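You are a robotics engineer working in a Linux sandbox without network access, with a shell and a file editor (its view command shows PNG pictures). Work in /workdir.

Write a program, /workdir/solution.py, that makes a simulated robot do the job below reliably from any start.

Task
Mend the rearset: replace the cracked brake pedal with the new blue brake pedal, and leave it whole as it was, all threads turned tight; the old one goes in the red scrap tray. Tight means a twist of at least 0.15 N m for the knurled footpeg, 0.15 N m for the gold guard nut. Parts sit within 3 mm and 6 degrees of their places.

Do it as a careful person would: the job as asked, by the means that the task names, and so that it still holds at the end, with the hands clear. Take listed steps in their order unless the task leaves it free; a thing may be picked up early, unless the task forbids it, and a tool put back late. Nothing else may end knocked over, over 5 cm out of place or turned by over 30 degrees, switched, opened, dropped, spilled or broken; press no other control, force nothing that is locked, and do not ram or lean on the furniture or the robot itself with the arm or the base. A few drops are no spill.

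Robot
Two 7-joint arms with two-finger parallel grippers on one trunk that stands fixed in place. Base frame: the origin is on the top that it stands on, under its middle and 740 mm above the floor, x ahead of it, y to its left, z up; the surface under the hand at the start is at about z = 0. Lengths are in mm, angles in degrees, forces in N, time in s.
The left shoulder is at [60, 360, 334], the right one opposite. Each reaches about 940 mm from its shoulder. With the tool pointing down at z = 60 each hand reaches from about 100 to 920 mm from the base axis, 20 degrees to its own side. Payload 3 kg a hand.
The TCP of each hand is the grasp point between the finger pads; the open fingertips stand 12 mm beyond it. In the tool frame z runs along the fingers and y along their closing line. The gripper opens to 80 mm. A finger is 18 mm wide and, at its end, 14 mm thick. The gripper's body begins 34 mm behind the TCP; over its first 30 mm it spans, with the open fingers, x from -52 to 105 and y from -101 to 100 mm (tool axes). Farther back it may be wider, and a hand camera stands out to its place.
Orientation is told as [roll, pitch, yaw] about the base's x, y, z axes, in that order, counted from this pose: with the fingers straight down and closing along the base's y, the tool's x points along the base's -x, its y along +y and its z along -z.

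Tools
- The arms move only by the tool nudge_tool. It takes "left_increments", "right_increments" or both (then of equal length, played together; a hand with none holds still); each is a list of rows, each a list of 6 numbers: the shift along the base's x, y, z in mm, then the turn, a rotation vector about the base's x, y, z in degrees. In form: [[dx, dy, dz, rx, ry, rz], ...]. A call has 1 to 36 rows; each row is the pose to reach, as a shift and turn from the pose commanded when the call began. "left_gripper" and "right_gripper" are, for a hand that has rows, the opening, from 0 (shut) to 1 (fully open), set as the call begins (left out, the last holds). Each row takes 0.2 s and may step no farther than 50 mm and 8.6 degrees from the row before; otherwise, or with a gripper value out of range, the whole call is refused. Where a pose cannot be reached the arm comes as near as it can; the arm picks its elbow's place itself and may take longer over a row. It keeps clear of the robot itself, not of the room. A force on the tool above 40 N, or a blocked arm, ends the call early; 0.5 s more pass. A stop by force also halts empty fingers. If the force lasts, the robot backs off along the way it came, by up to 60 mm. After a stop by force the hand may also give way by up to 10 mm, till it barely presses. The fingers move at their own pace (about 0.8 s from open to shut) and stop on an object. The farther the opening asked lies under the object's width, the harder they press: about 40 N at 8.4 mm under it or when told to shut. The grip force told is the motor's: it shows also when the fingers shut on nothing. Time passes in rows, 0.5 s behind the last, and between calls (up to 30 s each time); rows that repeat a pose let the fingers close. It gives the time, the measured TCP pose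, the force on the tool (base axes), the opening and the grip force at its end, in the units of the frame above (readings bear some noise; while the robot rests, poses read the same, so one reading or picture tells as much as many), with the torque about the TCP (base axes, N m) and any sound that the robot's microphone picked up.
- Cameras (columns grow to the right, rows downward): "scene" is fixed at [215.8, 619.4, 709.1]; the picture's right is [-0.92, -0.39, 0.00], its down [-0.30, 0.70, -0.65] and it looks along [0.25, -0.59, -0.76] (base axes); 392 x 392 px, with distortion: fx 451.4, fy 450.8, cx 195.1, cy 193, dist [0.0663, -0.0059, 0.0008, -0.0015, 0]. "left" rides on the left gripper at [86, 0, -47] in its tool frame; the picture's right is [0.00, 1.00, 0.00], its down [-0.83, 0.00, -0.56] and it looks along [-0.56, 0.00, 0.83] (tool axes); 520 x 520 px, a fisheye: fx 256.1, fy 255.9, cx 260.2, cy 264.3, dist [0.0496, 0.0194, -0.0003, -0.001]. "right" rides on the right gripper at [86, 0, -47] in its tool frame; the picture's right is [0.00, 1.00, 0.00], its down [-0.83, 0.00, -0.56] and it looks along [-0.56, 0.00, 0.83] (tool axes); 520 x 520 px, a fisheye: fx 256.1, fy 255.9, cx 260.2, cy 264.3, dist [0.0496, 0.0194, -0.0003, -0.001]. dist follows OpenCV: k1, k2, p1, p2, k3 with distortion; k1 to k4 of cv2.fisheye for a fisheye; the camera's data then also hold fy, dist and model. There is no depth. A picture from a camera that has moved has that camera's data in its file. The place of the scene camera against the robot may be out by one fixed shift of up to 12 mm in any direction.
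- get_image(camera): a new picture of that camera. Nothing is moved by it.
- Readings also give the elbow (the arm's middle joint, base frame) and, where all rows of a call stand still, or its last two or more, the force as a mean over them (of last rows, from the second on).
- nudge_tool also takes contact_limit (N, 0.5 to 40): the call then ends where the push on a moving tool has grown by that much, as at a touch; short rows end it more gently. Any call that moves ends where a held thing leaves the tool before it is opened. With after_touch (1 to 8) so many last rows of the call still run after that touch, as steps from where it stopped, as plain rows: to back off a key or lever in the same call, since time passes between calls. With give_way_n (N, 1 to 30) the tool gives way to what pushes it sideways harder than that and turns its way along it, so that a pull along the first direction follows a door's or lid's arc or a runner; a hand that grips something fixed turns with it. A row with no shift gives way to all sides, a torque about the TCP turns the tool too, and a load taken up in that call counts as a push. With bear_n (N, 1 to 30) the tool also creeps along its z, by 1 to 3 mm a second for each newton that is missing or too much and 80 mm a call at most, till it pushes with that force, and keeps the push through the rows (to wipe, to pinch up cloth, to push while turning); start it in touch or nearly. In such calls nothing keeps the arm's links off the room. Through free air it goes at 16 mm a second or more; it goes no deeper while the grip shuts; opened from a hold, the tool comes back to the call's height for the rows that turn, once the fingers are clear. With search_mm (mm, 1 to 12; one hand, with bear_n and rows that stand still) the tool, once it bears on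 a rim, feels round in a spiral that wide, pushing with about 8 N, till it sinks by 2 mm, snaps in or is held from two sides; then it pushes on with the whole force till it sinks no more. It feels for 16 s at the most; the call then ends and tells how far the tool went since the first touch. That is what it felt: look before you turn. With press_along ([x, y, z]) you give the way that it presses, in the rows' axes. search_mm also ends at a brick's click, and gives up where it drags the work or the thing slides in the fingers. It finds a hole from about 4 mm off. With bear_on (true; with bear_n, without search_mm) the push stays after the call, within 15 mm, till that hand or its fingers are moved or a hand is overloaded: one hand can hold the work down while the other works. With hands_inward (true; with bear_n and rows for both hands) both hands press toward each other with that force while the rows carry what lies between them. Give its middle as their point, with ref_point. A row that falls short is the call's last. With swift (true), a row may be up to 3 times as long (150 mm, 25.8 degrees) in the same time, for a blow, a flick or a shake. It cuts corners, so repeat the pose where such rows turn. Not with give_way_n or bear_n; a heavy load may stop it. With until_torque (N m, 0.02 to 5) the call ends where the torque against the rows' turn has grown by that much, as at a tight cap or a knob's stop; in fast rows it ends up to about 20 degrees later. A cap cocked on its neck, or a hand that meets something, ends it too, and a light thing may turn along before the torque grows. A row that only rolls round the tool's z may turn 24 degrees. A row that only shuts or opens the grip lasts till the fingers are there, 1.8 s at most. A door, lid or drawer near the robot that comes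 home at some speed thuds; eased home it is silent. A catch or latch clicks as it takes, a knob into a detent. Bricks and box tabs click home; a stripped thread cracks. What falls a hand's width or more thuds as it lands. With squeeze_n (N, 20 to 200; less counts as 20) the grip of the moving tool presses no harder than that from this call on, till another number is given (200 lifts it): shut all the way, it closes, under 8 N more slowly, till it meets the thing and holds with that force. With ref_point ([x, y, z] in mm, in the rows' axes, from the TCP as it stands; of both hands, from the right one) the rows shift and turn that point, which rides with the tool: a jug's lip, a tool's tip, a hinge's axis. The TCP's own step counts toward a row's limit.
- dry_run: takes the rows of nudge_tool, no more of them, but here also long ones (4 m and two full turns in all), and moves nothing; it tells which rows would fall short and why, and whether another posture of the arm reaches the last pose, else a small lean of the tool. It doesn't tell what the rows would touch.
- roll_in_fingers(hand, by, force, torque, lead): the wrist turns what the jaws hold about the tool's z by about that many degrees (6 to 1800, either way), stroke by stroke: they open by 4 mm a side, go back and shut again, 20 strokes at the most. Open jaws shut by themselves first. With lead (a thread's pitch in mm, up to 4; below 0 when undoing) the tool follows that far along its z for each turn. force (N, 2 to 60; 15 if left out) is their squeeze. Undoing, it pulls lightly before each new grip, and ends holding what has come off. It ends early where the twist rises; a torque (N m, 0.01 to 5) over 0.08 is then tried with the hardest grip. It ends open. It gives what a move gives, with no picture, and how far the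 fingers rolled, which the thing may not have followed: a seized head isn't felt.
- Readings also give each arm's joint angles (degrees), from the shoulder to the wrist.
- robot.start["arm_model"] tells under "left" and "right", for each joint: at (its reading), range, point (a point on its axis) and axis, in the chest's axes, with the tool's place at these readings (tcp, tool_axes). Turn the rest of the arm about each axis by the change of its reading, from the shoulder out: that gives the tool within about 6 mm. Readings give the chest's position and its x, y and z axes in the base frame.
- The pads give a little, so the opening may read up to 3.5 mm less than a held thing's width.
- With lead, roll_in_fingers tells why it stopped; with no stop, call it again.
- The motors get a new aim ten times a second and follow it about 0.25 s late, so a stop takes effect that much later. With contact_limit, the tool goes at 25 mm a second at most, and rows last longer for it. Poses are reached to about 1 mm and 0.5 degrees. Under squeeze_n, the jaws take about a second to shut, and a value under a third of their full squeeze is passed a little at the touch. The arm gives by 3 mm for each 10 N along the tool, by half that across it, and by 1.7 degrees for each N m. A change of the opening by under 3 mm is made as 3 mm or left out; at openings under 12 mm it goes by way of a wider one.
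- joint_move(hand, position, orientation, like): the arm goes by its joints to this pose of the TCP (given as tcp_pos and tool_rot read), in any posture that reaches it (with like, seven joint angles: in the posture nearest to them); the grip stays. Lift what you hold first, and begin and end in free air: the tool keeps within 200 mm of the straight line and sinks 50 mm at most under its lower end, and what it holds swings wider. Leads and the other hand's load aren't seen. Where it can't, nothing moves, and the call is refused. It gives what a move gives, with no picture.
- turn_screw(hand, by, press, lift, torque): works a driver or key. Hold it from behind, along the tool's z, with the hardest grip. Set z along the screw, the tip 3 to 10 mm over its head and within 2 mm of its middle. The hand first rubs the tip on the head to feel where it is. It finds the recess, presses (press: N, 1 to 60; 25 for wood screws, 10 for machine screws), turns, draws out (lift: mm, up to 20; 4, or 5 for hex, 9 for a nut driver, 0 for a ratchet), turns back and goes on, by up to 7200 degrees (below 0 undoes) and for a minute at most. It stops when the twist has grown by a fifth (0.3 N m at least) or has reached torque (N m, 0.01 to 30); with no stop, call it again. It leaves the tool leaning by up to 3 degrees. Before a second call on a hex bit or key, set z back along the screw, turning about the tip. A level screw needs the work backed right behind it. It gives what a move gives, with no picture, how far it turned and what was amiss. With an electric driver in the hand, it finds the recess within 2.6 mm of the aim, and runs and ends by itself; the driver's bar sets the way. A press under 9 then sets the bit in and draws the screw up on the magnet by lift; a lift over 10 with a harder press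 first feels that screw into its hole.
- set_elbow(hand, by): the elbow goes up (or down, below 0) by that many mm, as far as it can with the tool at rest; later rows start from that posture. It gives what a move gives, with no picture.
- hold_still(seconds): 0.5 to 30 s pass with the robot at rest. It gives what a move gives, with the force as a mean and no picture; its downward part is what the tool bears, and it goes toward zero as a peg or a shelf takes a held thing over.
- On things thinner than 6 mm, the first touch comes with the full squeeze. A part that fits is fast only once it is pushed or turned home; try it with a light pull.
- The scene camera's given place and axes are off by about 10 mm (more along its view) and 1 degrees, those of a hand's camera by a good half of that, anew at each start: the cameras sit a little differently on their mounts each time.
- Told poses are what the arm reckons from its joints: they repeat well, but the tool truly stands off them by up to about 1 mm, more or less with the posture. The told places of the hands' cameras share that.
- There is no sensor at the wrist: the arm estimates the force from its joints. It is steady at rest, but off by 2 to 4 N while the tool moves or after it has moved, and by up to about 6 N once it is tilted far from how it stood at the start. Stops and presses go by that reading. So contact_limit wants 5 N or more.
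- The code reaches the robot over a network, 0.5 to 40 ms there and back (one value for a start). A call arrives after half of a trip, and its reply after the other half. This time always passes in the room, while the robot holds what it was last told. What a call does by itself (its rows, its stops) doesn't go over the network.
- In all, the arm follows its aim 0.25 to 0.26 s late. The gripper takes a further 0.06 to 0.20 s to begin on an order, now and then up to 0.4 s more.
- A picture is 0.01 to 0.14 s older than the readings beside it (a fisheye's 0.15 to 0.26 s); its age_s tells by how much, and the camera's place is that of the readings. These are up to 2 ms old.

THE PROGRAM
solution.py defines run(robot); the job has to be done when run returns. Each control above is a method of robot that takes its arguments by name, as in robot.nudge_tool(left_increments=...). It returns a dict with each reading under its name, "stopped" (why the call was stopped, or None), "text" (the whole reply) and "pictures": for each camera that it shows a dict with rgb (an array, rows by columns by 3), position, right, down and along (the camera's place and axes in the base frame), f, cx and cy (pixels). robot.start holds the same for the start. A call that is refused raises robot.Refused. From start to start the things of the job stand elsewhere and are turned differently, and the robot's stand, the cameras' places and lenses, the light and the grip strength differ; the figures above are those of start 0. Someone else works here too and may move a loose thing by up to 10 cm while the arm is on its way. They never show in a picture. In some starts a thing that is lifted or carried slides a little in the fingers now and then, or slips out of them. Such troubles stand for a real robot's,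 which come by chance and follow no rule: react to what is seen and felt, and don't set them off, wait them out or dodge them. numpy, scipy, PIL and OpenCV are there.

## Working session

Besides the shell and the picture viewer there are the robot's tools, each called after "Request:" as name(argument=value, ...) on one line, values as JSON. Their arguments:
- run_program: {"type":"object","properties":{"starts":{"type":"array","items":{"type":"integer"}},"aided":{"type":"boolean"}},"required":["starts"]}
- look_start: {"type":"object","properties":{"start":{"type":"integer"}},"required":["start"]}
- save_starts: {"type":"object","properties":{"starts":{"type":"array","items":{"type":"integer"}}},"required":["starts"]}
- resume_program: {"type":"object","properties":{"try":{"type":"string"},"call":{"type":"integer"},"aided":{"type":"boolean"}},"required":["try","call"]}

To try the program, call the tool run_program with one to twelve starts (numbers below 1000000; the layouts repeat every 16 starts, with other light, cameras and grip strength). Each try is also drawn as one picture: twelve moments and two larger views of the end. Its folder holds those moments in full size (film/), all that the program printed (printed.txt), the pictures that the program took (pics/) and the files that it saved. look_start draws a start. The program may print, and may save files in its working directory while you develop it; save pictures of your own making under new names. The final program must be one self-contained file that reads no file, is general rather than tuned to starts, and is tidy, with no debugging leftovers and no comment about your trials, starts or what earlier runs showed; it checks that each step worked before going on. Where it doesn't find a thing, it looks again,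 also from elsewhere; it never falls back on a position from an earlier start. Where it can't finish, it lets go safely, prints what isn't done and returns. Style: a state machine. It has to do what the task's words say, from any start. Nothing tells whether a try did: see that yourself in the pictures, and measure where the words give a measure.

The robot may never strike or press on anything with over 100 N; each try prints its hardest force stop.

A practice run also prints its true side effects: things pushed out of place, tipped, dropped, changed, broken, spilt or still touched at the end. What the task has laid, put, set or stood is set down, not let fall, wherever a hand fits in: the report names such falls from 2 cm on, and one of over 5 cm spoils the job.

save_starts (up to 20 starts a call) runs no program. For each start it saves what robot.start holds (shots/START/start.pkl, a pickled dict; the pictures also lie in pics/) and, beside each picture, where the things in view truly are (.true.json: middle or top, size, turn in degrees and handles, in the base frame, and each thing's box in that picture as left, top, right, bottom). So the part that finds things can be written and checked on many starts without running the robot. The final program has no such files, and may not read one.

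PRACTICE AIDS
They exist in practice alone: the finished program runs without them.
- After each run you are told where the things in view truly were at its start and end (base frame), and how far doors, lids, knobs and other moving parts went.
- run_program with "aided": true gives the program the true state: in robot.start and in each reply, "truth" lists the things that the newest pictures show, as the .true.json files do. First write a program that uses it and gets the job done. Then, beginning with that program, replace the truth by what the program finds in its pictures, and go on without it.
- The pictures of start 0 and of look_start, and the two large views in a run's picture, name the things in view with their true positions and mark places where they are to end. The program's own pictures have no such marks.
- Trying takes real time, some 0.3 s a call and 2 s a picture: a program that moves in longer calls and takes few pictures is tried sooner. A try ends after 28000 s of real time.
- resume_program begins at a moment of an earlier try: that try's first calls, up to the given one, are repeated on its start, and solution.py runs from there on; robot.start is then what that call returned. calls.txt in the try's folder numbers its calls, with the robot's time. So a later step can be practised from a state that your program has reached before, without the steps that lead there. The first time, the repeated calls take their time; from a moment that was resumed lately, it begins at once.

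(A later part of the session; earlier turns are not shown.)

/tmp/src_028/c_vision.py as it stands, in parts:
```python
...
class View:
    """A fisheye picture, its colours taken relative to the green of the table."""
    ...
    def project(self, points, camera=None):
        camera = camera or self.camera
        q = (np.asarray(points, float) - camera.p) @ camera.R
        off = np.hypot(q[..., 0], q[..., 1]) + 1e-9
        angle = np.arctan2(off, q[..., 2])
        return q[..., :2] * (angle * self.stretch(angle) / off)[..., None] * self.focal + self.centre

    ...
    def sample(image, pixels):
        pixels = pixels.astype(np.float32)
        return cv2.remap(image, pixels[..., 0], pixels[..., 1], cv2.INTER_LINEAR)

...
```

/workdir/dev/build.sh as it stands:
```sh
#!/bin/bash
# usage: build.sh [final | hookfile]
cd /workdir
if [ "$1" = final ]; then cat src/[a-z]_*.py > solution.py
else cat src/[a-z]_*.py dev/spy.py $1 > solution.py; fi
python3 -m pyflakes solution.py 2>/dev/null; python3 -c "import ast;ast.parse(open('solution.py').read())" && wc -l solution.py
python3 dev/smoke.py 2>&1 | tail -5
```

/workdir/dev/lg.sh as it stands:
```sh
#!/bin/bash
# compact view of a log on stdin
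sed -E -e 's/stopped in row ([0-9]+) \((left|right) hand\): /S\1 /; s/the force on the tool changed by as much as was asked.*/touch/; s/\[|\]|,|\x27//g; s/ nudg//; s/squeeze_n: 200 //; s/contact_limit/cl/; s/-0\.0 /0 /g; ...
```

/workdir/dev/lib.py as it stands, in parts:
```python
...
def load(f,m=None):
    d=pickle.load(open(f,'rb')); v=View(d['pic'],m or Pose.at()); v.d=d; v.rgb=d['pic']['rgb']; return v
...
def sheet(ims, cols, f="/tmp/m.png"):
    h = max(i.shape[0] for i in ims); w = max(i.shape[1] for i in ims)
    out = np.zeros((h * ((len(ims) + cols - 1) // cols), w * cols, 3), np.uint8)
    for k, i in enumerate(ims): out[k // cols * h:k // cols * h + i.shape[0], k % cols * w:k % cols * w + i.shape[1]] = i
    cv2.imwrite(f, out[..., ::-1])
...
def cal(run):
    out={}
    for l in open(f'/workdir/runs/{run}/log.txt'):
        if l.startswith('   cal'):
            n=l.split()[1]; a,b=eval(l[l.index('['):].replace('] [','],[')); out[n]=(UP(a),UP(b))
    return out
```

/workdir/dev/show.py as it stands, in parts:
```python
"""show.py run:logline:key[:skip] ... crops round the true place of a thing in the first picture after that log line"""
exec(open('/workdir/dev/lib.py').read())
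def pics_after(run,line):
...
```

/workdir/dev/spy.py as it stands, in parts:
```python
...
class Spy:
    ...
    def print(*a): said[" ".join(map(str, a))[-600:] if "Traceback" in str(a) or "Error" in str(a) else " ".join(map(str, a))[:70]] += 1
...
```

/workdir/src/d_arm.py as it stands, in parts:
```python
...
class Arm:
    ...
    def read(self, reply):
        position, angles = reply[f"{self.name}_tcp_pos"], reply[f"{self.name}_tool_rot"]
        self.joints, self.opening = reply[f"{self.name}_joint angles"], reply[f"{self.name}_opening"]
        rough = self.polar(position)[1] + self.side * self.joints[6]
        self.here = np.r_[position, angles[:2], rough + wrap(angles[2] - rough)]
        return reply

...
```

```bash
cd /workdir && L=runs/031_start54/log.txt; grep -E "^[A-Z]" $L | awk '{printf "%s(%s) ",$1,$NF}'; echo; grep -A8 "^LAY" $L | grep -v "283, 9" | dev/lg.sh 170 | head -24; dev/build.sh
```

```text
PLAN(t=345) SEARCH(t=345) PLAN(t=358) SIGHT(t=358) GRASP(t=358) LIFT(t=368) CARRY(t=369) LAY(t=379) RELEASE(t=384) VERIFY(t=401) SEARCH(t=401) PLAN(t=420) SIGHT(t=432) GRASP(t=432) LIFT(t=444) CARRY(t=445) LAY(t=451) RELEASE(t=455) VERIFY(t=458) SEARCH(t=458) PLAN(t=467) SIGHT(t=467) GRASP(t=467) UNSCREW(t=487) 
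LAY guard nut 1 t=379
 23 381 R 7x-1.1 0.1 -26.5 0 0 0.1 {cl: 9} -> 504.9 285.9 28.2 0 -20 55.2 F -1.4 2.1 -1.1 op 14.4 j -98 -68 144 75 56 33 -28 
 24 383 R 15x0.4 0.4 -15.8 0 0 0.1 {cl: 6} -> 505.1 287.1 25.8 0 -20 55.2 F 0.6 -0.6 -1.2 op 14.4 j -98 -68 144 74 56 33 -28 S7 touch
 25 384 R 4x0.2 -0.8 -3.4 0 0 0.1 {cl: 10} -> 505.1 287.1 25.8 0 -20.3 55.8 F -2.2 0 4.9 op 14.4 j -98 -68 145 75 56 32 -29 
 T nut 506 289 10 58 tilt 89 -4 25 inhand -3.5 0.3 -15.5 2.2
 T nut 283 9 66 -82 tilt 0 59 74 inhand -318.9 27.4 160.8 -137.8
RELEASE guard nut 1 t=384
 26 386 R 1x0 0 0 0 0 0 {gripper: 0.39} -> 505.3 286.9 25.7 0 -20.1 55.7 F -1.6 -0.9 -0.1 op 31.4 j -98 -68 144 74 56 33 -29 
 27 387 R 4x0 0 45 0 0 0 -> 505.6 285.8 67.2 0 -20.1 55.7 F -2.2 1.4 -1.8 op 31.4 j -96 -64 142 78 55 35 -29 
--
LAY guard nut 1 t=451
 56 453 L 7x-0.6 0.9 -25.6 -0.1 0.2 -0.3 {cl: 9} -> 495.9 323.2 20.9 -0.5 49.6 -120.5 F -3.3 1.5 -1.1 op 19.5 j 86 58 -59 148 -26 5 -54 
 57 455 L 15x0.2 -0.3 -16 -0.1 -0.3 0.1 {cl: 6} -> 495.5 323.4 14.6 -0.5 49.6 -120.4 F -3.3 3 0.3 op 19.5 j 86 59 -58 147 -25 4 -54 S9 touch
 T nut 500 329 10 37 tilt 22 -2 23 inhand -1.1 1.1 -8.4 157.4
 T nut 283 9 66 -82 tilt 0 59 74 inhand 206.3 -27. 321.5 38.4
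RELEASE guard nut 1 t=455
 58 456 L 1x0 0 0 0 0 0 {gripper: 0.48} -> 495.5 323.3 14.6 -0.4 49.6 -120.4 F -3.5 2.4 -0.4 op 38.4 j 86 59 -58 147 -25 4 -54 
 59 458 L 4x0 0 45 0 0 0 -> 495.8 322.6 59.4 -0.5 49.6 -120.4 F -3.2 1.7 -3.4 op 38.4 j 90 52 -64 150 -28 8 -57 
 T nut 496 325 8 41 tilt 0 0 15 inhand 37.7 -0.7 -35. 161.4
1562 solution.py
smoke ok
```

Request:
run_program(starts=[56,57,58,59,60,61,62,63,66], aided=true)

```text
start 56: the program ran to its end; ended at 1103 s after 460 calls; force stops 0; side effects: none; picture: runs/032_start56/film.png
truly, at the start (base frame, mm): blue brake pedal middle [402.0, -293.0, 23.0], turned 145.0 degrees; heel guard middle [279.0, -35.0, 64.0], turned -85.0 degrees; knurled footpeg middle [256.0, -89.0, 87.0], turned -85.0 degrees; gold guard nut middle [295.0, -11.0, 66.0], turned -85.0 degrees; gold guard nut middle [305.0, -60.0, 66.0], turned -85.0 degrees; cracked brake pedal middle [255.0, -127.0, 53.0], turned -85.0 degrees; red scrap tray top [293.0, 156.0, 4.0], turned -85.0 degrees; awning silicone spray can middle [694.0, -530.0, 107.0], turned -85.0 degrees; awning copper paste tin middle [575.0, -546.0, 34.0], turned -85.0 degrees; steel drip pan middle [520.0, -546.0, 10.0], turned -85.0 degrees; rearset leaflet middle [615.0, -43.0, 133.0], turned -84.0 degrees; awning degreaser can middle [604.0, 426.0, 107.0], turned -85.0 degrees; red scrap tray middle [293.0, 156.0, 15.0], turned -85.0 degrees; steel drip pan middle [430.0, 410.0, 10.0], turned -85.0 degrees
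truly, at the end (base frame, mm): blue brake pedal middle [255.0, -127.0, 53.0], turned -85.0 degrees; heel guard middle [278.0, -35.0, 64.0], turned -85.0 degrees; knurled footpeg middle [256.0, -89.0, 87.0], turned 17.0 degrees; gold guard nut middle [295.0, -11.0, 66.0], turned -31.0 degrees; gold guard nut middle [305.0, -60.0, 66.0], turned -19.0 degrees; cracked brake pedal middle [295.0, 141.0, 27.0], turned -174.0 degrees; red scrap tray top [293.0, 156.0, 4.0], turned -85.0 degrees; awning degreaser can middle [604.0, 426.0, 107.0], turned -85.0 degrees; awning silicone spray can middle [694.0, -530.0, 107.0], turned -85.0 degrees; awning copper paste tin middle [575.0, -546.0, 34.0], turned -85.0 degrees; steel drip pan middle [520.0, -546.0, 10.0], turned -85.0 degrees

start 57: the program ran to its end; ended at 1294 s after 588 calls; force stops 0; side effects: none; picture: runs/032_start57/film.png
truly, at the start (base frame, mm): blue brake pedal middle [258.0, -330.0, 23.0], turned 71.0 degrees; heel guard middle [214.0, -89.0, 64.0], turned -102.0 degrees; knurled footpeg middle [176.0, -133.0, 87.0], turned -102.0 degrees; gold guard nut middle [237.0, -70.0, 66.0], turned -102.0 degrees; gold guard nut middle [232.0, -120.0, 66.0], turned -102.0 degrees; cracked brake pedal middle [164.0, -170.0, 53.0], turned -102.0 degrees; red scrap tray top [285.0, 90.0, 4.0], turned -102.0 degrees; awning silicone spray can middle [463.0, -684.0, 107.0], turned -102.0 degrees; rearset leaflet middle [503.0, -306.0, 133.0], turned -98.0 degrees; awning copper paste tin middle [345.0, -664.0, 34.0], turned -102.0 degrees; steel drip pan middle [292.0, -648.0, 10.0], turned -102.0 degrees; awning degreaser can middle [662.0, 255.0, 107.0], turned -102.0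 degrees; red scrap tray middle [285.0, 90.0, 15.0], turned -102.0 degrees; steel drip pan middle [491.0, 291.0, 10.0], turned -102.0 degrees
truly, at the end (base frame, mm): blue brake pedal middle [164.0, -170.0, 53.0], turned -102.0 degrees; heel guard middle [214.0, -89.0, 64.0], turned -102.0 degrees; knurled footpeg middle [176.0, -133.0, 87.0], turned 3.0 degrees; gold guard nut middle [237.0, -70.0, 66.0], turned 4.0 degrees; gold guard nut middle [232.0, -120.0, 66.0], turned -29.0 degrees; awning silicone spray can middle [463.0, -684.0, 107.0], turned -102.0 degrees; awning copper paste tin middle [345.0, -664.0, 34.0], turned -102.0 degrees; steel drip pan middle [292.0, -648.0, 10.0], turned -102.0 degrees
survey: left arm stopped in row 2 (right hand): arm was blocke | grasp: jaws shut to 0.0 mm on guard nut 1

start 58: the program ran to its end; ended at 1251 s after 547 calls; force stops 0; side effects: none; picture: runs/032_start58/film.png
truly, at the start (base frame, mm): blue brake pedal middle [332.0, -225.0, 23.0], turned 96.0 degrees; heel guard middle [265.0, 115.0, 64.0], turned -92.0 degrees; knurled footpeg middle [235.0, 65.0, 87.0], turned -92.0 degrees; gold guard nut middle [284.0, 137.0, 66.0], turned -92.0 degrees; gold guard nut middle [288.0, 87.0, 66.0], turned -92.0 degrees; cracked brake pedal middle [229.0, 26.0, 53.0], turned -92.0 degrees; red scrap tray top [305.0, 302.0, 4.0], turned -92.0 degrees; awning degreaser can middle [649.0, 528.0, 107.0], turned -92.0 degrees; rearset leaflet middle [577.0, -33.0, 133.0], turned -97.0 degrees; steel drip pan middle [475.0, 535.0, 10.0], turned -92.0 degrees; red scrap tray middle [305.0, 302.0, 15.0], turned -92.0 degrees; awning silicone spray can middle [610.0, -431.0, 107.0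], turned -92.0 degrees; awning copper paste tin middle [490.0, -431.0, 34.0], turned -92.0 degrees; steel drip pan middle [435.0, -424.0, 10.0], turned -92.0 degrees
truly, at the end (base frame, mm): blue brake pedal middle [229.0, 26.0, 53.0], turned -93.0 degrees; heel guard middle [265.0, 114.0, 64.0], turned -92.0 degrees; knurled footpeg middle [235.0, 65.0, 87.0], turned 4.0 degrees; gold guard nut middle [284.0, 137.0, 66.0], turned -40.0 degrees; gold guard nut middle [288.0, 87.0, 66.0], turned -43.0 degrees; cracked brake pedal middle [305.0, 302.0, 27.0], turned 179.0 degrees; red scrap tray top [305.0, 302.0, 4.0], turned -92.0 degrees; awning degreaser can middle [649.0, 528.0, 107.0], turned -92.0 degrees; awning silicone spray can middle [610.0, -431.0, 107.0], turned -92.0 degrees; steel drip pan middle [475.0, 535.0, 10.0], turned -92.0 degrees; awning copper paste tin middle [490.0, -431.0, 34.0], turned -92.0 degrees
grasp: jaws shut to 0.0 mm on heel guard

start 59: the program ran to its end; ended at 2304 s after 1423 calls; force stops 0; side effects: none; picture: runs/032_start59/film.png
truly, at the start (base frame, mm): blue brake pedal middle [358.0, -211.0, 23.0], turned -67.0 degrees; heel guard middle [252.0, 19.0, 64.0], turned -91.0 degrees; knurled footpeg middle [223.0, -31.0, 87.0], turned -91.0 degrees; gold guard nut middle [271.0, 42.0, 66.0], turned -91.0 degrees; gold guard nut middle [276.0, -9.0, 66.0], turned -91.0 degrees; cracked brake pedal middle [218.0, -70.0, 53.0], turned -91.0 degrees; red scrap tray top [289.0, 207.0, 4.0], turned -91.0 degrees; rearset leaflet middle [558.0, 3.0, 133.0], turned -89.0 degrees; awning degreaser can middle [629.0, 440.0, 107.0], turned -91.0 degrees; awning silicone spray can middle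 [607.0, -520.0, 107.0], turned -91.0 degrees; red scrap tray middle [289.0, 207.0, 15.0], turned -91.0 degrees; steel drip pan middle [454.0, 444.0, 10.0], turned -91.0 degrees; awning copper paste tin middle [487.0, -522.0, 34.0], turned -91.0 degrees; steel drip pan middle [432.0, -516.0, 10.0], turned -91.0 degrees
truly, at the end (base frame, mm): blue brake pedal middle [358.0, -211.0, 23.0], turned -67.0 degrees; heel guard middle [257.0, 85.0, 12.0], turned -110.0 degrees; knurled footpeg middle [420.0, 90.0, 40.0], turned 30.0 degrees; gold guard nut middle [401.0, -90.0, 8.0], turned 113.0 degrees; gold guard nut middle [422.0, -171.0, 8.0], turned 113.0 degrees; cracked brake pedal middle [218.0, -70.0, 53.0], turned -91.0 degrees; red scrap tray top [288.0, 209.0, 4.0], turned -92.0 degrees; red scrap tray middle [288.0, 209.0, 15.0], turned -92.0 degrees; rearset leaflet middle [558.0, 3.0, 133.0], turned -89.0 degrees
carry: right arm stopped in row 4 (right hand): held thing lef | grasp: fingers met something above heel guard x4 | shove: no hand can get at heel guard x15 | dev stop

start 60: the program ran to its end; ended at 1160 s after 492 calls; force stops 0; side effects: none; picture: runs/032_start60/film.png
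truly, at the start (base frame, mm): blue brake pedal middle [247.0, -279.0, 23.0], turned -29.0 degrees; heel guard middle [272.0, 55.0, 64.0], turned -94.0 degrees; knurled footpeg middle [240.0, 6.0, 87.0], turned -94.0 degrees; gold guard nut middle [292.0, 76.0, 66.0], turned -94.0 degrees; gold guard nut middle [294.0, 26.0, 66.0], turned -94.0 degrees; cracked brake pedal middle [233.0, -32.0, 53.0], turned -94.0 degrees; red scrap tray top [318.0, 241.0, 4.0], turned -94.0 degrees; rearset leaflet middle [562.0, -144.0, 133.0], turned -84.0 degrees; awning degreaser can middle [670.0, 455.0, 107.0], turned -94.0 degrees; steel drip pan middle [496.0, 468.0, 10.0], turned -94.0 degrees; awning silicone spray can middle [598.0, -502.0, 107.0], turned -94.0 degrees; red scrap tray middle [318.0, 241.0, 15.0], turned -94.0 degrees; awning copper paste tin middle [478.0, -498.0, 34.0], turned -94.0 degrees; steel drip pan middle [424.0, -489.0, 10.0], turned -94.0 degrees
truly, at the end (base frame, mm): blue brake pedal middle [233.0, -32.0, 53.0], turned -94.0 degrees; heel guard middle [271.0, 55.0, 64.0], turned -94.0 degrees; knurled footpeg middle [240.0, 6.0, 87.0], turned 77.0 degrees; gold guard nut middle [292.0, 76.0, 66.0], turned -44.0 degrees; gold guard nut middle [294.0, 26.0, 66.0], turned -34.0 degrees; cracked brake pedal middle [320.0, 241.0, 27.0], turned 176.0 degrees; red scrap tray top [318.0, 241.0, 4.0], turned -94.0 degrees; awning silicone spray can middle [598.0, -502.0, 107.0], turned -94.0 degrees; awning copper paste tin middle [478.0, -498.0, 34.0], turned -94.0 degrees; steel drip pan middle [424.0, -489.0, 10.0], turned -94.0 degrees

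start 61: the program ran to its end; ended at 1128 s after 472 calls; force stops 0; side effects: none; picture: runs/032_start61/film.png
truly, at the start (base frame, mm): blue brake pedal middle [285.0, -322.0, 23.0], turned 112.0 degrees; heel guard middle [213.0, -20.0, 64.0], turned -101.0 degrees; knurled footpeg middle [176.0, -65.0, 87.0], turned -101.0 degrees; gold guard nut middle [235.0, 0.0, 66.0], turned -101.0 degrees; gold guard nut middle [232.0, -51.0, 66.0], turned -101.0 degrees; cracked brake pedal middle [164.0, -102.0, 53.0], turned -101.0 degrees; red scrap tray top [280.0, 160.0, 4.0], turned -101.0 degrees; rearset leaflet middle [532.0, -142.0, 133.0], turned -103.0 degrees; awning degreaser can middle [654.0, 333.0, 107.0], turned -101.0 degrees; awning silicone spray can middle [474.0, -610.0, 107.0], turned -101.0 degrees; red scrap tray middle [280.0, 160.0, 15.0], turned -101.0 degrees; awning copper paste tin middle [355.0, -592.0, 34.0], turned -101.0 degrees
truly, at the end (base frame, mm): blue brake pedal middle [164.0, -102.0, 53.0], turned -101.0 degrees; heel guard middle [213.0, -19.0, 64.0], turned -101.0 degrees; knurled footpeg middle [176.0, -65.0, 87.0], turned 3.0 degrees; gold guard nut middle [235.0, 0.0, 66.0], turned -36.0 degrees; gold guard nut middle [232.0, -51.0, 66.0], turned -27.0 degrees; cracked brake pedal middle [277.0, 144.0, 27.0], turned 170.0 degrees; red scrap tray top [280.0, 160.0, 4.0], turned -101.0 degrees; awning silicone spray can middle [474.0, -610.0, 107.0], turned -101.0 degrees; awning copper paste tin middle [355.0, -592.0, 34.0], turned -101.0 degrees; steel drip pan middle [302.0, -577.0, 10.0], turned -101.0 degrees
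grasp: left arm can't reach its aim

start 62: the program ran to its end; ended at 1144 s after 480 calls; force stops 0; side effects: none; picture: runs/032_start62/film.png
truly, at the start (base frame, mm): blue brake pedal middle [296.0, -258.0, 23.0], turned -141.0 degrees; heel guard middle [254.0, 45.0, 64.0], turned -100.0 degrees; knurled footpeg middle [218.0, 0.0, 87.0], turned -100.0 degrees; gold guard nut middle [276.0, 65.0, 66.0], turned -100.0 degrees; gold guard nut middle [273.0, 14.0, 66.0], turned -100.0 degrees; cracked brake pedal middle [207.0, -38.0, 53.0], turned -100.0 degrees; red scrap tray top [318.0, 226.0, 4.0], turned -100.0 degrees; rearset leaflet middle [552.0, -76.0, 133.0], turned -90.0 degrees; awning degreaser can middle [690.0, 404.0, 107.0], turned -100.0 degrees; steel drip pan middle [517.0, 435.0, 10.0], turned -100.0 degrees; awning silicone spray can middle [524.0, -541.0, 107.0], turned -100.0 degrees; red scrap tray middle [318.0, 226.0, 15.0], turned -100.0 degrees; awning copper paste tin middle [405.0, -526.0, 34.0], turned -100.0 degrees; steel drip pan middle [352.0, -511.0, 10.0], turned -100.0 degrees
truly, at the end (base frame, mm): blue brake pedal middle [207.0, -38.0, 53.0], turned -100.0 degrees; heel guard middle [253.0, 46.0, 64.0], turned -100.0 degrees; knurled footpeg middle [218.0, 0.0, 87.0], turned -131.0 degrees; gold guard nut middle [276.0, 65.0, 66.0], turned -41.0 degrees; gold guard nut middle [273.0, 14.0, 67.0], turned -32.0 degrees; cracked brake pedal middle [318.0, 226.0, 27.0], turned 170.0 degrees; red scrap tray top [318.0, 226.0, 4.0], turned -100.0 degrees; awning silicone spray can middle [524.0, -541.0, 107.0], turned -100.0 degrees; awning copper paste tin middle [405.0, -526.0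, 34.0], turned -100.0 degrees; steel drip pan middle [352.0, -511.0, 10.0], turned -100.0 degrees

start 63: the program ran to its end; ended at 1145 s after 476 calls; force stops 0; side effects: none; picture: runs/032_start63/film.png
truly, at the start (base frame, mm): blue brake pedal middle [215.0, -221.0, 23.0], turned -88.0 degrees; heel guard middle [229.0, 93.0, 64.0], turned -90.0 degrees; knurled footpeg middle [202.0, 42.0, 87.0], turned -90.0 degrees; gold guard nut middle [248.0, 116.0, 66.0], turned -90.0 degrees; gold guard nut middle [254.0, 66.0, 66.0], turned -90.0 degrees; cracked brake pedal middle [198.0, 4.0, 53.0], turned -90.0 degrees; red scrap tray top [261.0, 282.0, 4.0], turned -90.0 degrees; awning silicone spray can middle [599.0, -436.0, 107.0], turned -90.0 degrees; awning degreaser can middle [595.0, 524.0, 107.0], turned -90.0 degrees; awning copper paste tin middle [479.0, -442.0, 34.0], turned -90.0 degrees; steel drip pan middle [420.0, 523.0, 10.0], turned -90.0 degrees; steel drip pan middle [424.0, -437.0, 10.0], turned -90.0 degrees; rearset leaflet middle [539.0, -3.0, 133.0], turned -78.0 degrees; red scrap tray middle [261.0, 282.0, 15.0], turned -90.0 degrees
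truly, at the end (base frame, mm): blue brake pedal middle [198.0, 4.0, 53.0], turned -90.0 degrees; heel guard middle [230.0, 94.0, 64.0], turned -90.0 degrees; knurled footpeg middle [202.0, 42.0, 87.0], turned 12.0 degrees; gold guard nut middle [248.0, 116.0, 66.0], turned -36.0 degrees; gold guard nut middle [254.0, 66.0, 67.0], turned -24.0 degrees; cracked brake pedal middle [262.0, 266.0, 27.0], turned -179.0 degrees; red scrap tray top [261.0, 282.0, 4.0], turned -90.0 degrees; awning degreaser can middle [595.0, 524.0, 107.0], turned -90.0 degrees; awning silicone spray can middle [599.0, -436.0, 107.0], turned -90.0 degrees; awning copper paste tin middle [479.0, -442.0, 34.0], turned -90.0 degrees; steel drip pan middle [420.0, 523.0, 10.0], turned -90.0 degrees

start 66: the program ran to its end; ended at 1128 s after 463 calls; force stops 0; side effects: none; picture: runs/032_start66/film.png
truly, at the start (base frame, mm): blue brake pedal middle [314.0, -302.0, 23.0], turned 114.0 degrees; heel guard middle [286.0, 1.0, 64.0], turned -85.0 degrees; knurled footpeg middle [263.0, -52.0, 87.0], turned -85.0 degrees; gold guard nut middle [302.0, 26.0, 66.0], turned -85.0 degrees; gold guard nut middle [313.0, -23.0, 66.0], turned -85.0 degrees; cracked brake pedal middle [262.0, -91.0, 53.0], turned -85.0 degrees; red scrap tray top [301.0, 193.0, 4.0], turned -85.0 degrees; rearset leaflet middle [606.0, 44.0, 133.0], turned -76.0 degrees; awning degreaser can middle [613.0, 462.0, 107.0], turned -85.0 degrees; red scrap tray middle [301.0, 193.0, 15.0], turned -85.0 degrees; awning copper paste tin middle [581.0, -510.0, 34.0], turned -85.0 degrees; awning silicone spray can middle [700.0, -494.0, 107.0], turned -85.0 degrees; steel drip pan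 middle [526.0, -510.0, 10.0], turned -85.0 degrees; steel drip pan middle [439.0, 446.0, 10.0], turned -85.0 degrees
truly, at the end (base frame, mm): blue brake pedal middle [262.0, -91.0, 53.0], turned -85.0 degrees; heel guard middle [286.0, 2.0, 64.0], turned -85.0 degrees; knurled footpeg middle [263.0, -52.0, 87.0], turned 18.0 degrees; gold guard nut middle [302.0, 26.0, 66.0], turned 178.0 degrees; gold guard nut middle [313.0, -23.0, 66.0], turned -28.0 degrees; cracked brake pedal middle [302.0, 193.0, 27.0], turned -174.0 degrees; red scrap tray top [301.0, 193.0, 4.0], turned -85.0 degrees; awning copper paste tin middle [581.0, -510.0, 34.0], turned -85.0 degrees; awning silicone spray can middle [700.0, -494.0, 107.0], turned -85.0 degrees
```

```bash
cd /workdir && L=runs/032_start57/log.txt; grep -n -B7 -A5 "TROUBLE the left" $L | dev/lg.sh 260; echo; L=runs/032_start61/log.txt; grep -n -B5 -A4 "TROUBLE the left" $L | dev/lg.sh 330
```

```text
29- 35 57 R join {position: 430.1 -620.9 430 orientation: 0 0 -35.18171660258409 like: -35.18171660258409 -15 0 120 0 75 0} -> 472.5 -592.1 412 -53.6 16.7 -53.6 F -0.3 -1.6 0.1 op 80 j -78 34 82 96 -52 134 48 stopped (right hand): the arm was blocked; the comm
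30- 36 58 L 2x0 0 -0.2 0 0 0 -> 429.7 619.9 430.2 -0.1 0 34.9 F 0.9 -0.7 0.2 op 80 j -4 -22 -27 125 -10 76 9 {the right wrist leant on something up t: hardest press of base trunk or arm so f: 45 N}
31- 37 62 L 20x-129.7 -619.9 -0.2 0.1 0 -34.9 -> 300 -0.8 429.5 0 -0.4 0.1 F 3 -0.1 0.3 op 80 j 32 -25 21 128 9 75 49 {the right wrist leant on something up t: hardest press of base trunk or arm so f: 45 N}
32- 38 63 L 4x0 0.8 -99.5 0 0.4 -0.1 -> 300.6 0.4 330.7 0.1 0.3 0.1 F 0.2 -1 1.3 op 80 j 32 -21 23 140 10 61 49 {hardest press of base trunk or arm so f: 45 N}
33- 40 PIC left
34- 41 65 R join {position: 472.5 -592.1 430 orientation: 0 0 -29.36500709124133 like: -29.36500709124133 -15 0 120 0 75 0} -> 472.6 -591.7 411.7 -53.5 16.8 -53.6 F 0 -0.4 1.3 op 80 j -78 34 82 96 -52 134 48 stopped (right hand): the arm was blocked (hand on s
35- 42 66 L 2x0 0 0 0 0 0 -> 300.7 0.5 330.5 0.1 0.3 0.1 F 0.3 -1 1.1 op 80 j 32 -21 23 140 10 61 49 S2 the arm was blocked (hand on something outside); the commanded pose is now the measured one {the right wrist leant on something up t: hardest press of base 
36:TROUBLE the left arm S2 the arm was blocked (hand on something outside)
37-RECOVER t=66
38-SURVEY t=66
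39- 43 67 R 2x0 0 18.3 0 0 0 -> 472.1 -590.9 429.6 -53.6 17 -53.6 F -1.8 -0.2 -0.6 op 80 j -77 32 82 94 -52 135 46 {the right wrist leant on something up t: hardest press of base trunk or arm so f: 45 N}
40- 44 68 L 4x0 0 99.5 0 0 0 -> 300.6 0.4 430 0.1 0.3 0.1 F 2.2 -2.1 0.1 op 80 j 31 -25 21 128 9 76 48 {the right wrist leant on something up t: hardest press of base trunk or arm so f: 45 N}
41- 45 69 L 2x0 0 0 0 0 0 -> 300.6 0.2 430 0.1 0.3 0.1 F 2.2 -2.1 0.2 op 80 j 31 -25 21 128 9 76 48 {the right wrist leant on something up t: hardest press of base trunk or arm so f: 45 N}

360- = left cracked pedal jig pose 176.99 -64.82 31 0 0 -100.67 grip 0 0 14 0 0 -8 goal 460 190 0 0 0 -30 table cpu 0.2
361- T cracked 165 -102 53 -100 tilt 1 27 78 inhand -10.7 -286.2 -217.7 -70
362-GRASP cracked pedal t=528
363- 268 529 L 1x0 0 0 0 0 0 {gripper: 0.59} -> 317.2 141 270.1 -0.1 -0.1 -30 F -1 0.1 1.2 op 47.3 j 158 63 -121 156 52 76 -31 
364- 269 531 L 12x-140.5 -205.6 0 0.1 -0.1 -78.7 -> 239.8 -5.2 270.3 0.2 0 -83.6 F -1.1 0.6 1 op 47.3 j 164 69 -111 144 61 84 -66 {left hand out of reach approached as fa: "row 8 (row 8: the arm would meet the robots body; short by 12 mm and 4 degrees)"}
365:TROUBLE the left arm cant reach its aim
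366- T cracked 165 -102 53 -100 tilt 1 27 78 inhand 87.9 -85.9 -217. -16.4
367-RECOVER cracked pedal t=531
368- 270 532 L 4x0 0 45 0 0 0 -> 240.3 -5.6 314.7 0.1 0 -83.5 F 0 0.5 0.5 op 47.3 j 162 72 -116 140 58 91 -67 
369- 271 533 L 4x0 0 115.3 0 0 0 -> 239.8 -5.3 430.5 0.2 0 -83.5 F -2 -0.2 -0.3 op 47.3 j 152 74 -128 126 53 108 -69 
```

```bash
cd /workdir && L=runs/032_start59/log.txt; n=$(grep -n TROUBLE $L | head -1 | cut -d: -f1); echo $n; sed -n "$((n-6)),$((n+1))p" $L | dev/lg.sh 170;  tail -n +$n $L | grep -E -A2 "^(SHOVE|TROUBLE the fing)" | grep -E "^[ST]| T " | head -24 | dev/lg.sh 120; python3 dev/show.py 032_start59:$n:heel:0,1,8,9:260 032_start59:1500:heel:0,1,2,3:260
```

```text
335
 T heel 252 19 64 -91 tilt 0 54 73 inhand -13.1 -25.8 -8.9 -180
LIFT heel guard t=512
 251 514 R 6x0 0 21 0 0 0 {cl: 15} -> 226.4 32.9 93.6 0.1 0.1 89 F -1.4 -1.2 -1.5 op 11.3 j 0 21 60 148 -42 27 8 
 T heel 252 19 84 -91 tilt 0 75 94 inhand -13.4 -25.9 -9.6 -180
CARRY heel guard t=514
 252 515 R 4x0 0 102.4 0 0 0 -> 226.7 33.5 195.8 0.1 0.1 89 F 1 0 -0.4 op 0 j -44 21 108 149 -30 43 0 S4 the held thing left the tool; the commanded pose is now the measu
TROUBLE the right arm S4 the held thing left the tool
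 T heel 277 98 47 -81 tilt 129 -2 96 inhand 65.6 -49.4 -148.6 -170
TROUBLE the fingers met something above the heel guard
 T heel 257 85 12 -110 tilt 160 -16 39 inhand -7.5 -28.1 -45.9 92.8
SHOVE heel guard t=559
TROUBLE no hand can get at the heel guard
 T heel 257 85 12 -110 tilt 160 -16 39 inhand -33.3 -5.7 -79.9 -166.7
SHOVE heel guard t=570
TROUBLE no hand can get at the heel guard
 T heel 257 85 12 -110 tilt 160 -16 39 inhand -30.9 -1.3 -109.6 83.7
SHOVE heel guard t=581
TROUBLE no hand can get at the heel guard
 T heel 257 85 12 -110 tilt 160 -16 39 inhand -29.5 -1.2 -110.3 -166.4
SHOVE heel guard t=740
TROUBLE no hand can get at the heel guard
 T heel 257 85 12 -110 tilt 160 -16 39 inhand -316.9 -176.2 -311.8 -107
TROUBLE the fingers met something above the heel guard
 T heel 257 85 12 -110 tilt 160 -16 39 inhand 7.2 27.8 -48.6 -86.5
SHOVE heel guard t=1096
TROUBLE no hand can get at the heel guard
 T heel 257 85 12 -110 tilt 160 -16 39 inhand 141.2 -163. -223.6 19.7
TROUBLE the fingers met something above the heel guard
 T heel 257 85 12 -110 tilt 160 -16 39 inhand 6.3 27.1 -46.5 -86.3
SHOVE heel guard t=1402
TROUBLE no hand can get at the heel guard
 T heel 257 85 12 -110 tilt 160 -16 39 inhand -300.5 -171.1 -282.5 -105.3Traceback (most recent call last):
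  File "/workdir/dev/show.py", line 17, in <module>
    ims+=[crop(r,M[int(k)],key,box,300/box) for k in ks.split(',')]
                 ~^^^^^^^^
IndexError: list index out of range
```

View /tmp/m.png

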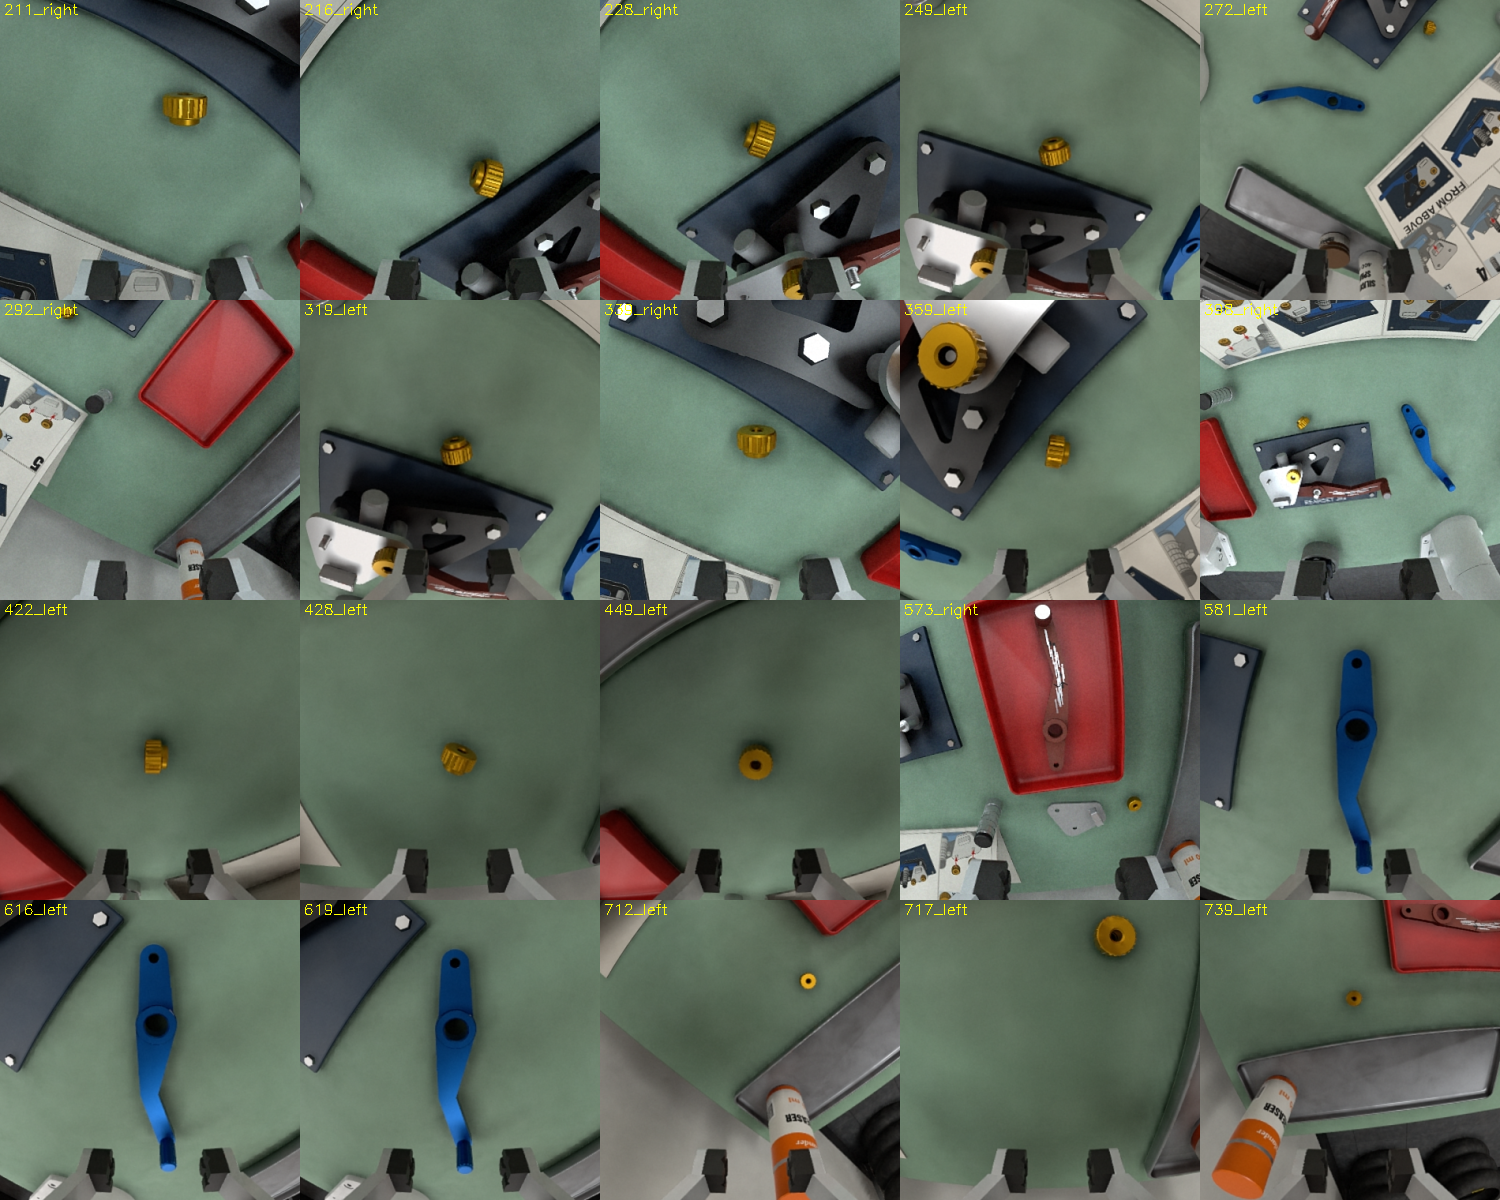

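```bash
cd /workdir && L=runs/032_start57/log.txt; sed -n 22,29p $L | dev/lg.sh 520; grep -n " join " $L | dev/lg.sh 330 | cut -c1-20,120-; echo; grep -l "leant on\|hardest press" runs/0*/log.txt; ls runs/032_start57/film
```

```text
 26 PIC right
 27 42 R 14x-0.1 0.1 0 0.2 0.3 -89.8 -> 225.5 -70.8 160 0.1 -0.4 60.1 F -2.4 0.9 0.5 op 80 j -60 39 109 164 -56 46 38 
 29 PIC right
 30 46 R 14x20.4 -12.9 0 -0.2 0.4 -90 -> 246 -83.6 159.6 -0.2 0.3 -29.7 F -2.3 0.6 0.7 op 80 j -74 28 120 165 -41 38 114 
 32 PIC right
 33 50 R 8x0 0 270.4 0 0 0 -> 245.6 -83.4 430.4 -0.2 0.3 -29.6 F -1.4 -0.2 -0.7 op 80 j -78 52 147 140 -25 87 112 
 34 54 R 20x184.4 -536.6 -0.4 0 -0.4 -5.4 -> 430.1 -620.9 429.9 0.1 -0.2 -35.1 F -3.1 3 0.7 op 80 j -115 76 125 119 -59 111 49 
 35 57 R join {position: 430.1 -620.9 430 orientation: 0 0 -35.18171660258409 like: -35.18171660258409 -15 0 120 0 75 0} -> 472.5 -592.1 412 -53.6 16.7 -53.6 F -0.3 -1.6 0.1 op 80 j -78 34 82 96 -52 134 48 stopped (right hand): the arm was blocked; the commanded pose is now the measured one {the right wrist leant on something up t: hardest press of base trunk or arm so f: 45 N}
29: 35 57 R join {po5 0} -> 472.5 -592.1 412 -53.6 16.7 -53.6 F -0.3 -1.6 0.1 op 80 j -78 34 82 96 -52 134 48 stopped (right hand): the arm was blocked; the commanded pose is now the measured one {the right wrist leant on something
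34: 41 65 R join {po5 0} -> 472.6 -591.7 411.7 -53.5 16.8 -53.6 F 0 -0.4 1.3 op 80 j -78 34 82 96 -52 134 48 stopped (right hand): the arm was blocked (hand on something outside); the commanded pose is now the measured one {the rig
49: 54 92 R join {po5 0} -> 429.9 -619.8 429.7 0.2 0.1 -34.9 F -1.9 1.1 1 op 80 j -34 -20 -1 125 0 75 0 {hardest press of base trunk or arm so f: 45 N}

runs/032_start57/log.txt
00_0s.png
01_37s.png
02_87s.png
03_123s.png
04_182s.png
05_296s.png
06_419s.png
07_645s.png
08_763s.png
09_901s.png
10_1113s.png
11_1294s.png
```

```bash
cd /workdir && python3 - <<'E'
import cv2,numpy as np,glob
fs=sorted(glob.glob('runs/032_start57/pics/0[0-9][0-9]_*.png')); print([f.split('/')[-1] for f in fs])
pick=[f for f in fs if '000_' in f and 'left' not in f]+[fs[4]]
cv2.imwrite('/tmp/m.png',np.hstack([cv2.resize(cv2.imread(f),(480,480)) for f in pick]))
E
```

```text
['000_left.png', '000_right.png', '000_scene.png', '011_right.png', '017_right.png', '023_right.png', '028_right.png', '032_right.png', '036_right.png', '039_right.png', '050_left.png', '064_right.png', '076_right.png', '083_right.png', '088_right.png', '091_right.png', '095_right.png', '098_right.png']
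```

View /tmp/m.png

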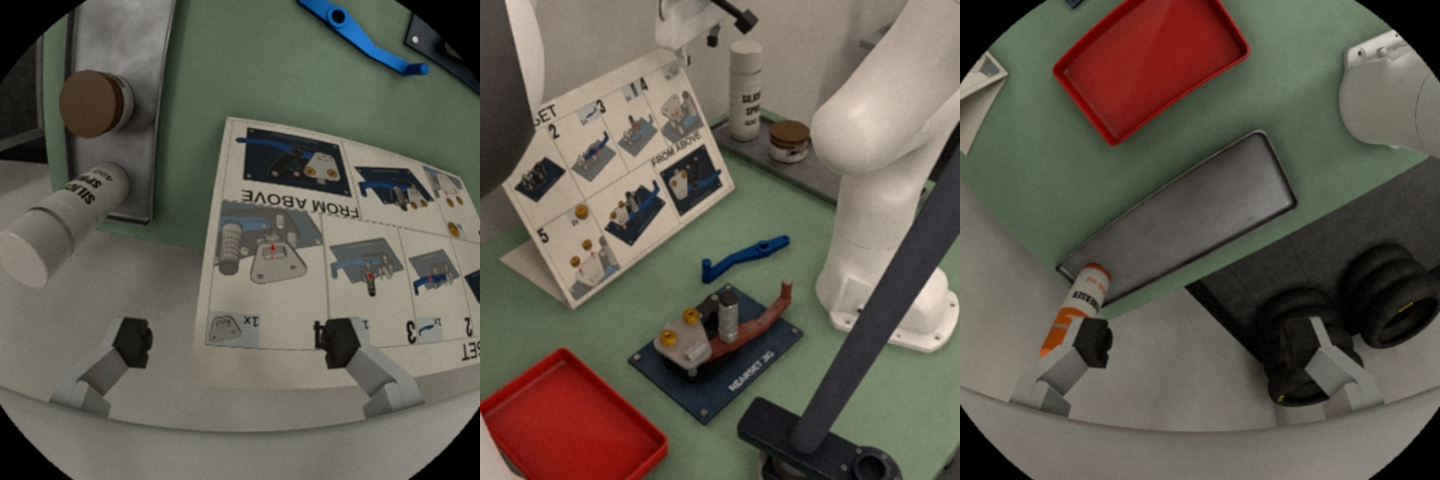

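```bash
cd /workdir && python3 - <<'E'
__name__='x'
exec(open('/workdir/dev/lib.py').read())
ims=[]
for run in ('032_start57','032_start56','032_start63'):
    c=cal(run); jig=c['left'][1]
    import json
    out=[]
    for cam in ('left','right'):
        d=json.load(open(f'runs/{run}/pics/000_{cam}.json')); rgb=cv2.imread(f'runs/{run}/pics/000_{cam}.png')[...,::-1].copy(); v=View(dict(d,rgb=rgb),c[cam][0])
        for z in (0,-740):
            x,y=np.meshgrid(np.arange(0,1400,4.)*(1 if cam=='right' else -1),np.arange(900,200,-4.)); P3=jig(np.stack([x,y,np.full(x.shape,z)],-1))
            im=v.sample(rgb,v.project(P3))
            for yy in range(300,900,100): cv2.line(im,(0,(900-yy)//4),(350,(900-yy)//4),(255,255,0),1) if yy in(500,600) else None; cv2.putText(im,str(yy),(0,(900-yy)//4),0,.35,(255,0,0),1)
            ims.append(im)
sheet(ims,4)
E
python3 - <<'E'
import pickle,glob
f=sorted(glob.glob('/workdir/shots/*/start.pkl'))
for p in f[:16]:
    d=pickle.load(open(p,'rb')); print(p.split('/')[-2],d['left_tcp_pos'],d['right_tcp_pos'],end=' | ')
print(); m=d['arm_model']['right']; print({k:(v if k!='joints' else '') for k,v in m.items()} if isinstance(m,dict) else m)
E
```

```text
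0 [652.3, 185.7, 296.6] [552.2, -360.5, 365.7] | 1 [506.0, 362.1, 320.0] [568.7, -181.2, 313.2] | 10 [417.3, 352.9, 365.7] [542.7, -35.4, 281.5] | 11 [581.8, 278.8, 324.9] [588.0, -302.6, 364.7] | 12 [472.3, 268.6, 356.0] [513.2, -227.3, 267.5] | 13 [574.7, 81.6, 355.3] [493.1, -312.0, 280.9] | 14 [504.8, 272.2, 294.3] [564.1, -256.1, 301.1] | 15 [534.9, 406.7, 267.8] [694.4, -360.4, 267.5] | 2 [647.0, 218.1, 362.0] [561.3, -267.7, 310.9] | 3 [622.0, 116.3, 349.9] [546.5, -324.3, 338.1] | 4 [614.9, 161.2, 307.9] [504.6, -406.1, 278.6] | 5 [537.3, 236.3, 367.6] [573.8, -117.8, 336.5] | 6 [531.1, 231.7, 361.0] [642.5, -268.8, 280.2] | 7 [473.6, 309.5, 373.3] [545.4, -172.8, 326.4] | 8 [608.4, 85.5, 317.7] [521.4, -385.3, 373.6] | 9 [483.8, -44.7, 364.7] [336.4, -508.3, 293.2] | 
{'at': [-7.93, -43.54, -20.29, 161.53, -15.71, 61.2, -15.17], 'range': [[-164.0, 164.0], [-99.0, 99.0], [-164.0, 164.0], [6.0, 174.0], [-164.0, 164.0], [-33.0, 179.0], [-209.0, 119.0]], 'point': [[60.0, -360.0, 0.0], [60.0, -360.0, 0.0], [-155.6, -330.0, 229.1], [-104.0, -366.0, 282.4], [251.7, -485.6, 166.5], [251.7, -485.6, 166.5], [336.6, -508.4, 59.3]], 'axis': [[0.0, 0.0, 1.0], [0.138, 0.9904, 0.0], [-0.6822, 0.0951, 0.7249], [0.3785, 0.8943, 0.2389], [0.8453, -0.2287, -0.4829], [0.2622, 0.965, 0.0019], [-0.0007, 0.0022, -1.0]], 'slides': [False, False, False, False, False, False, False], 'tcp': [336.5, -508.2, -40.7], 'tool_axes': [[-1.0, 0.0005, 0.0007], [0.0005, 1.0, 0.0022], [-0.0007, 0.0022, -1.0]]}
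```

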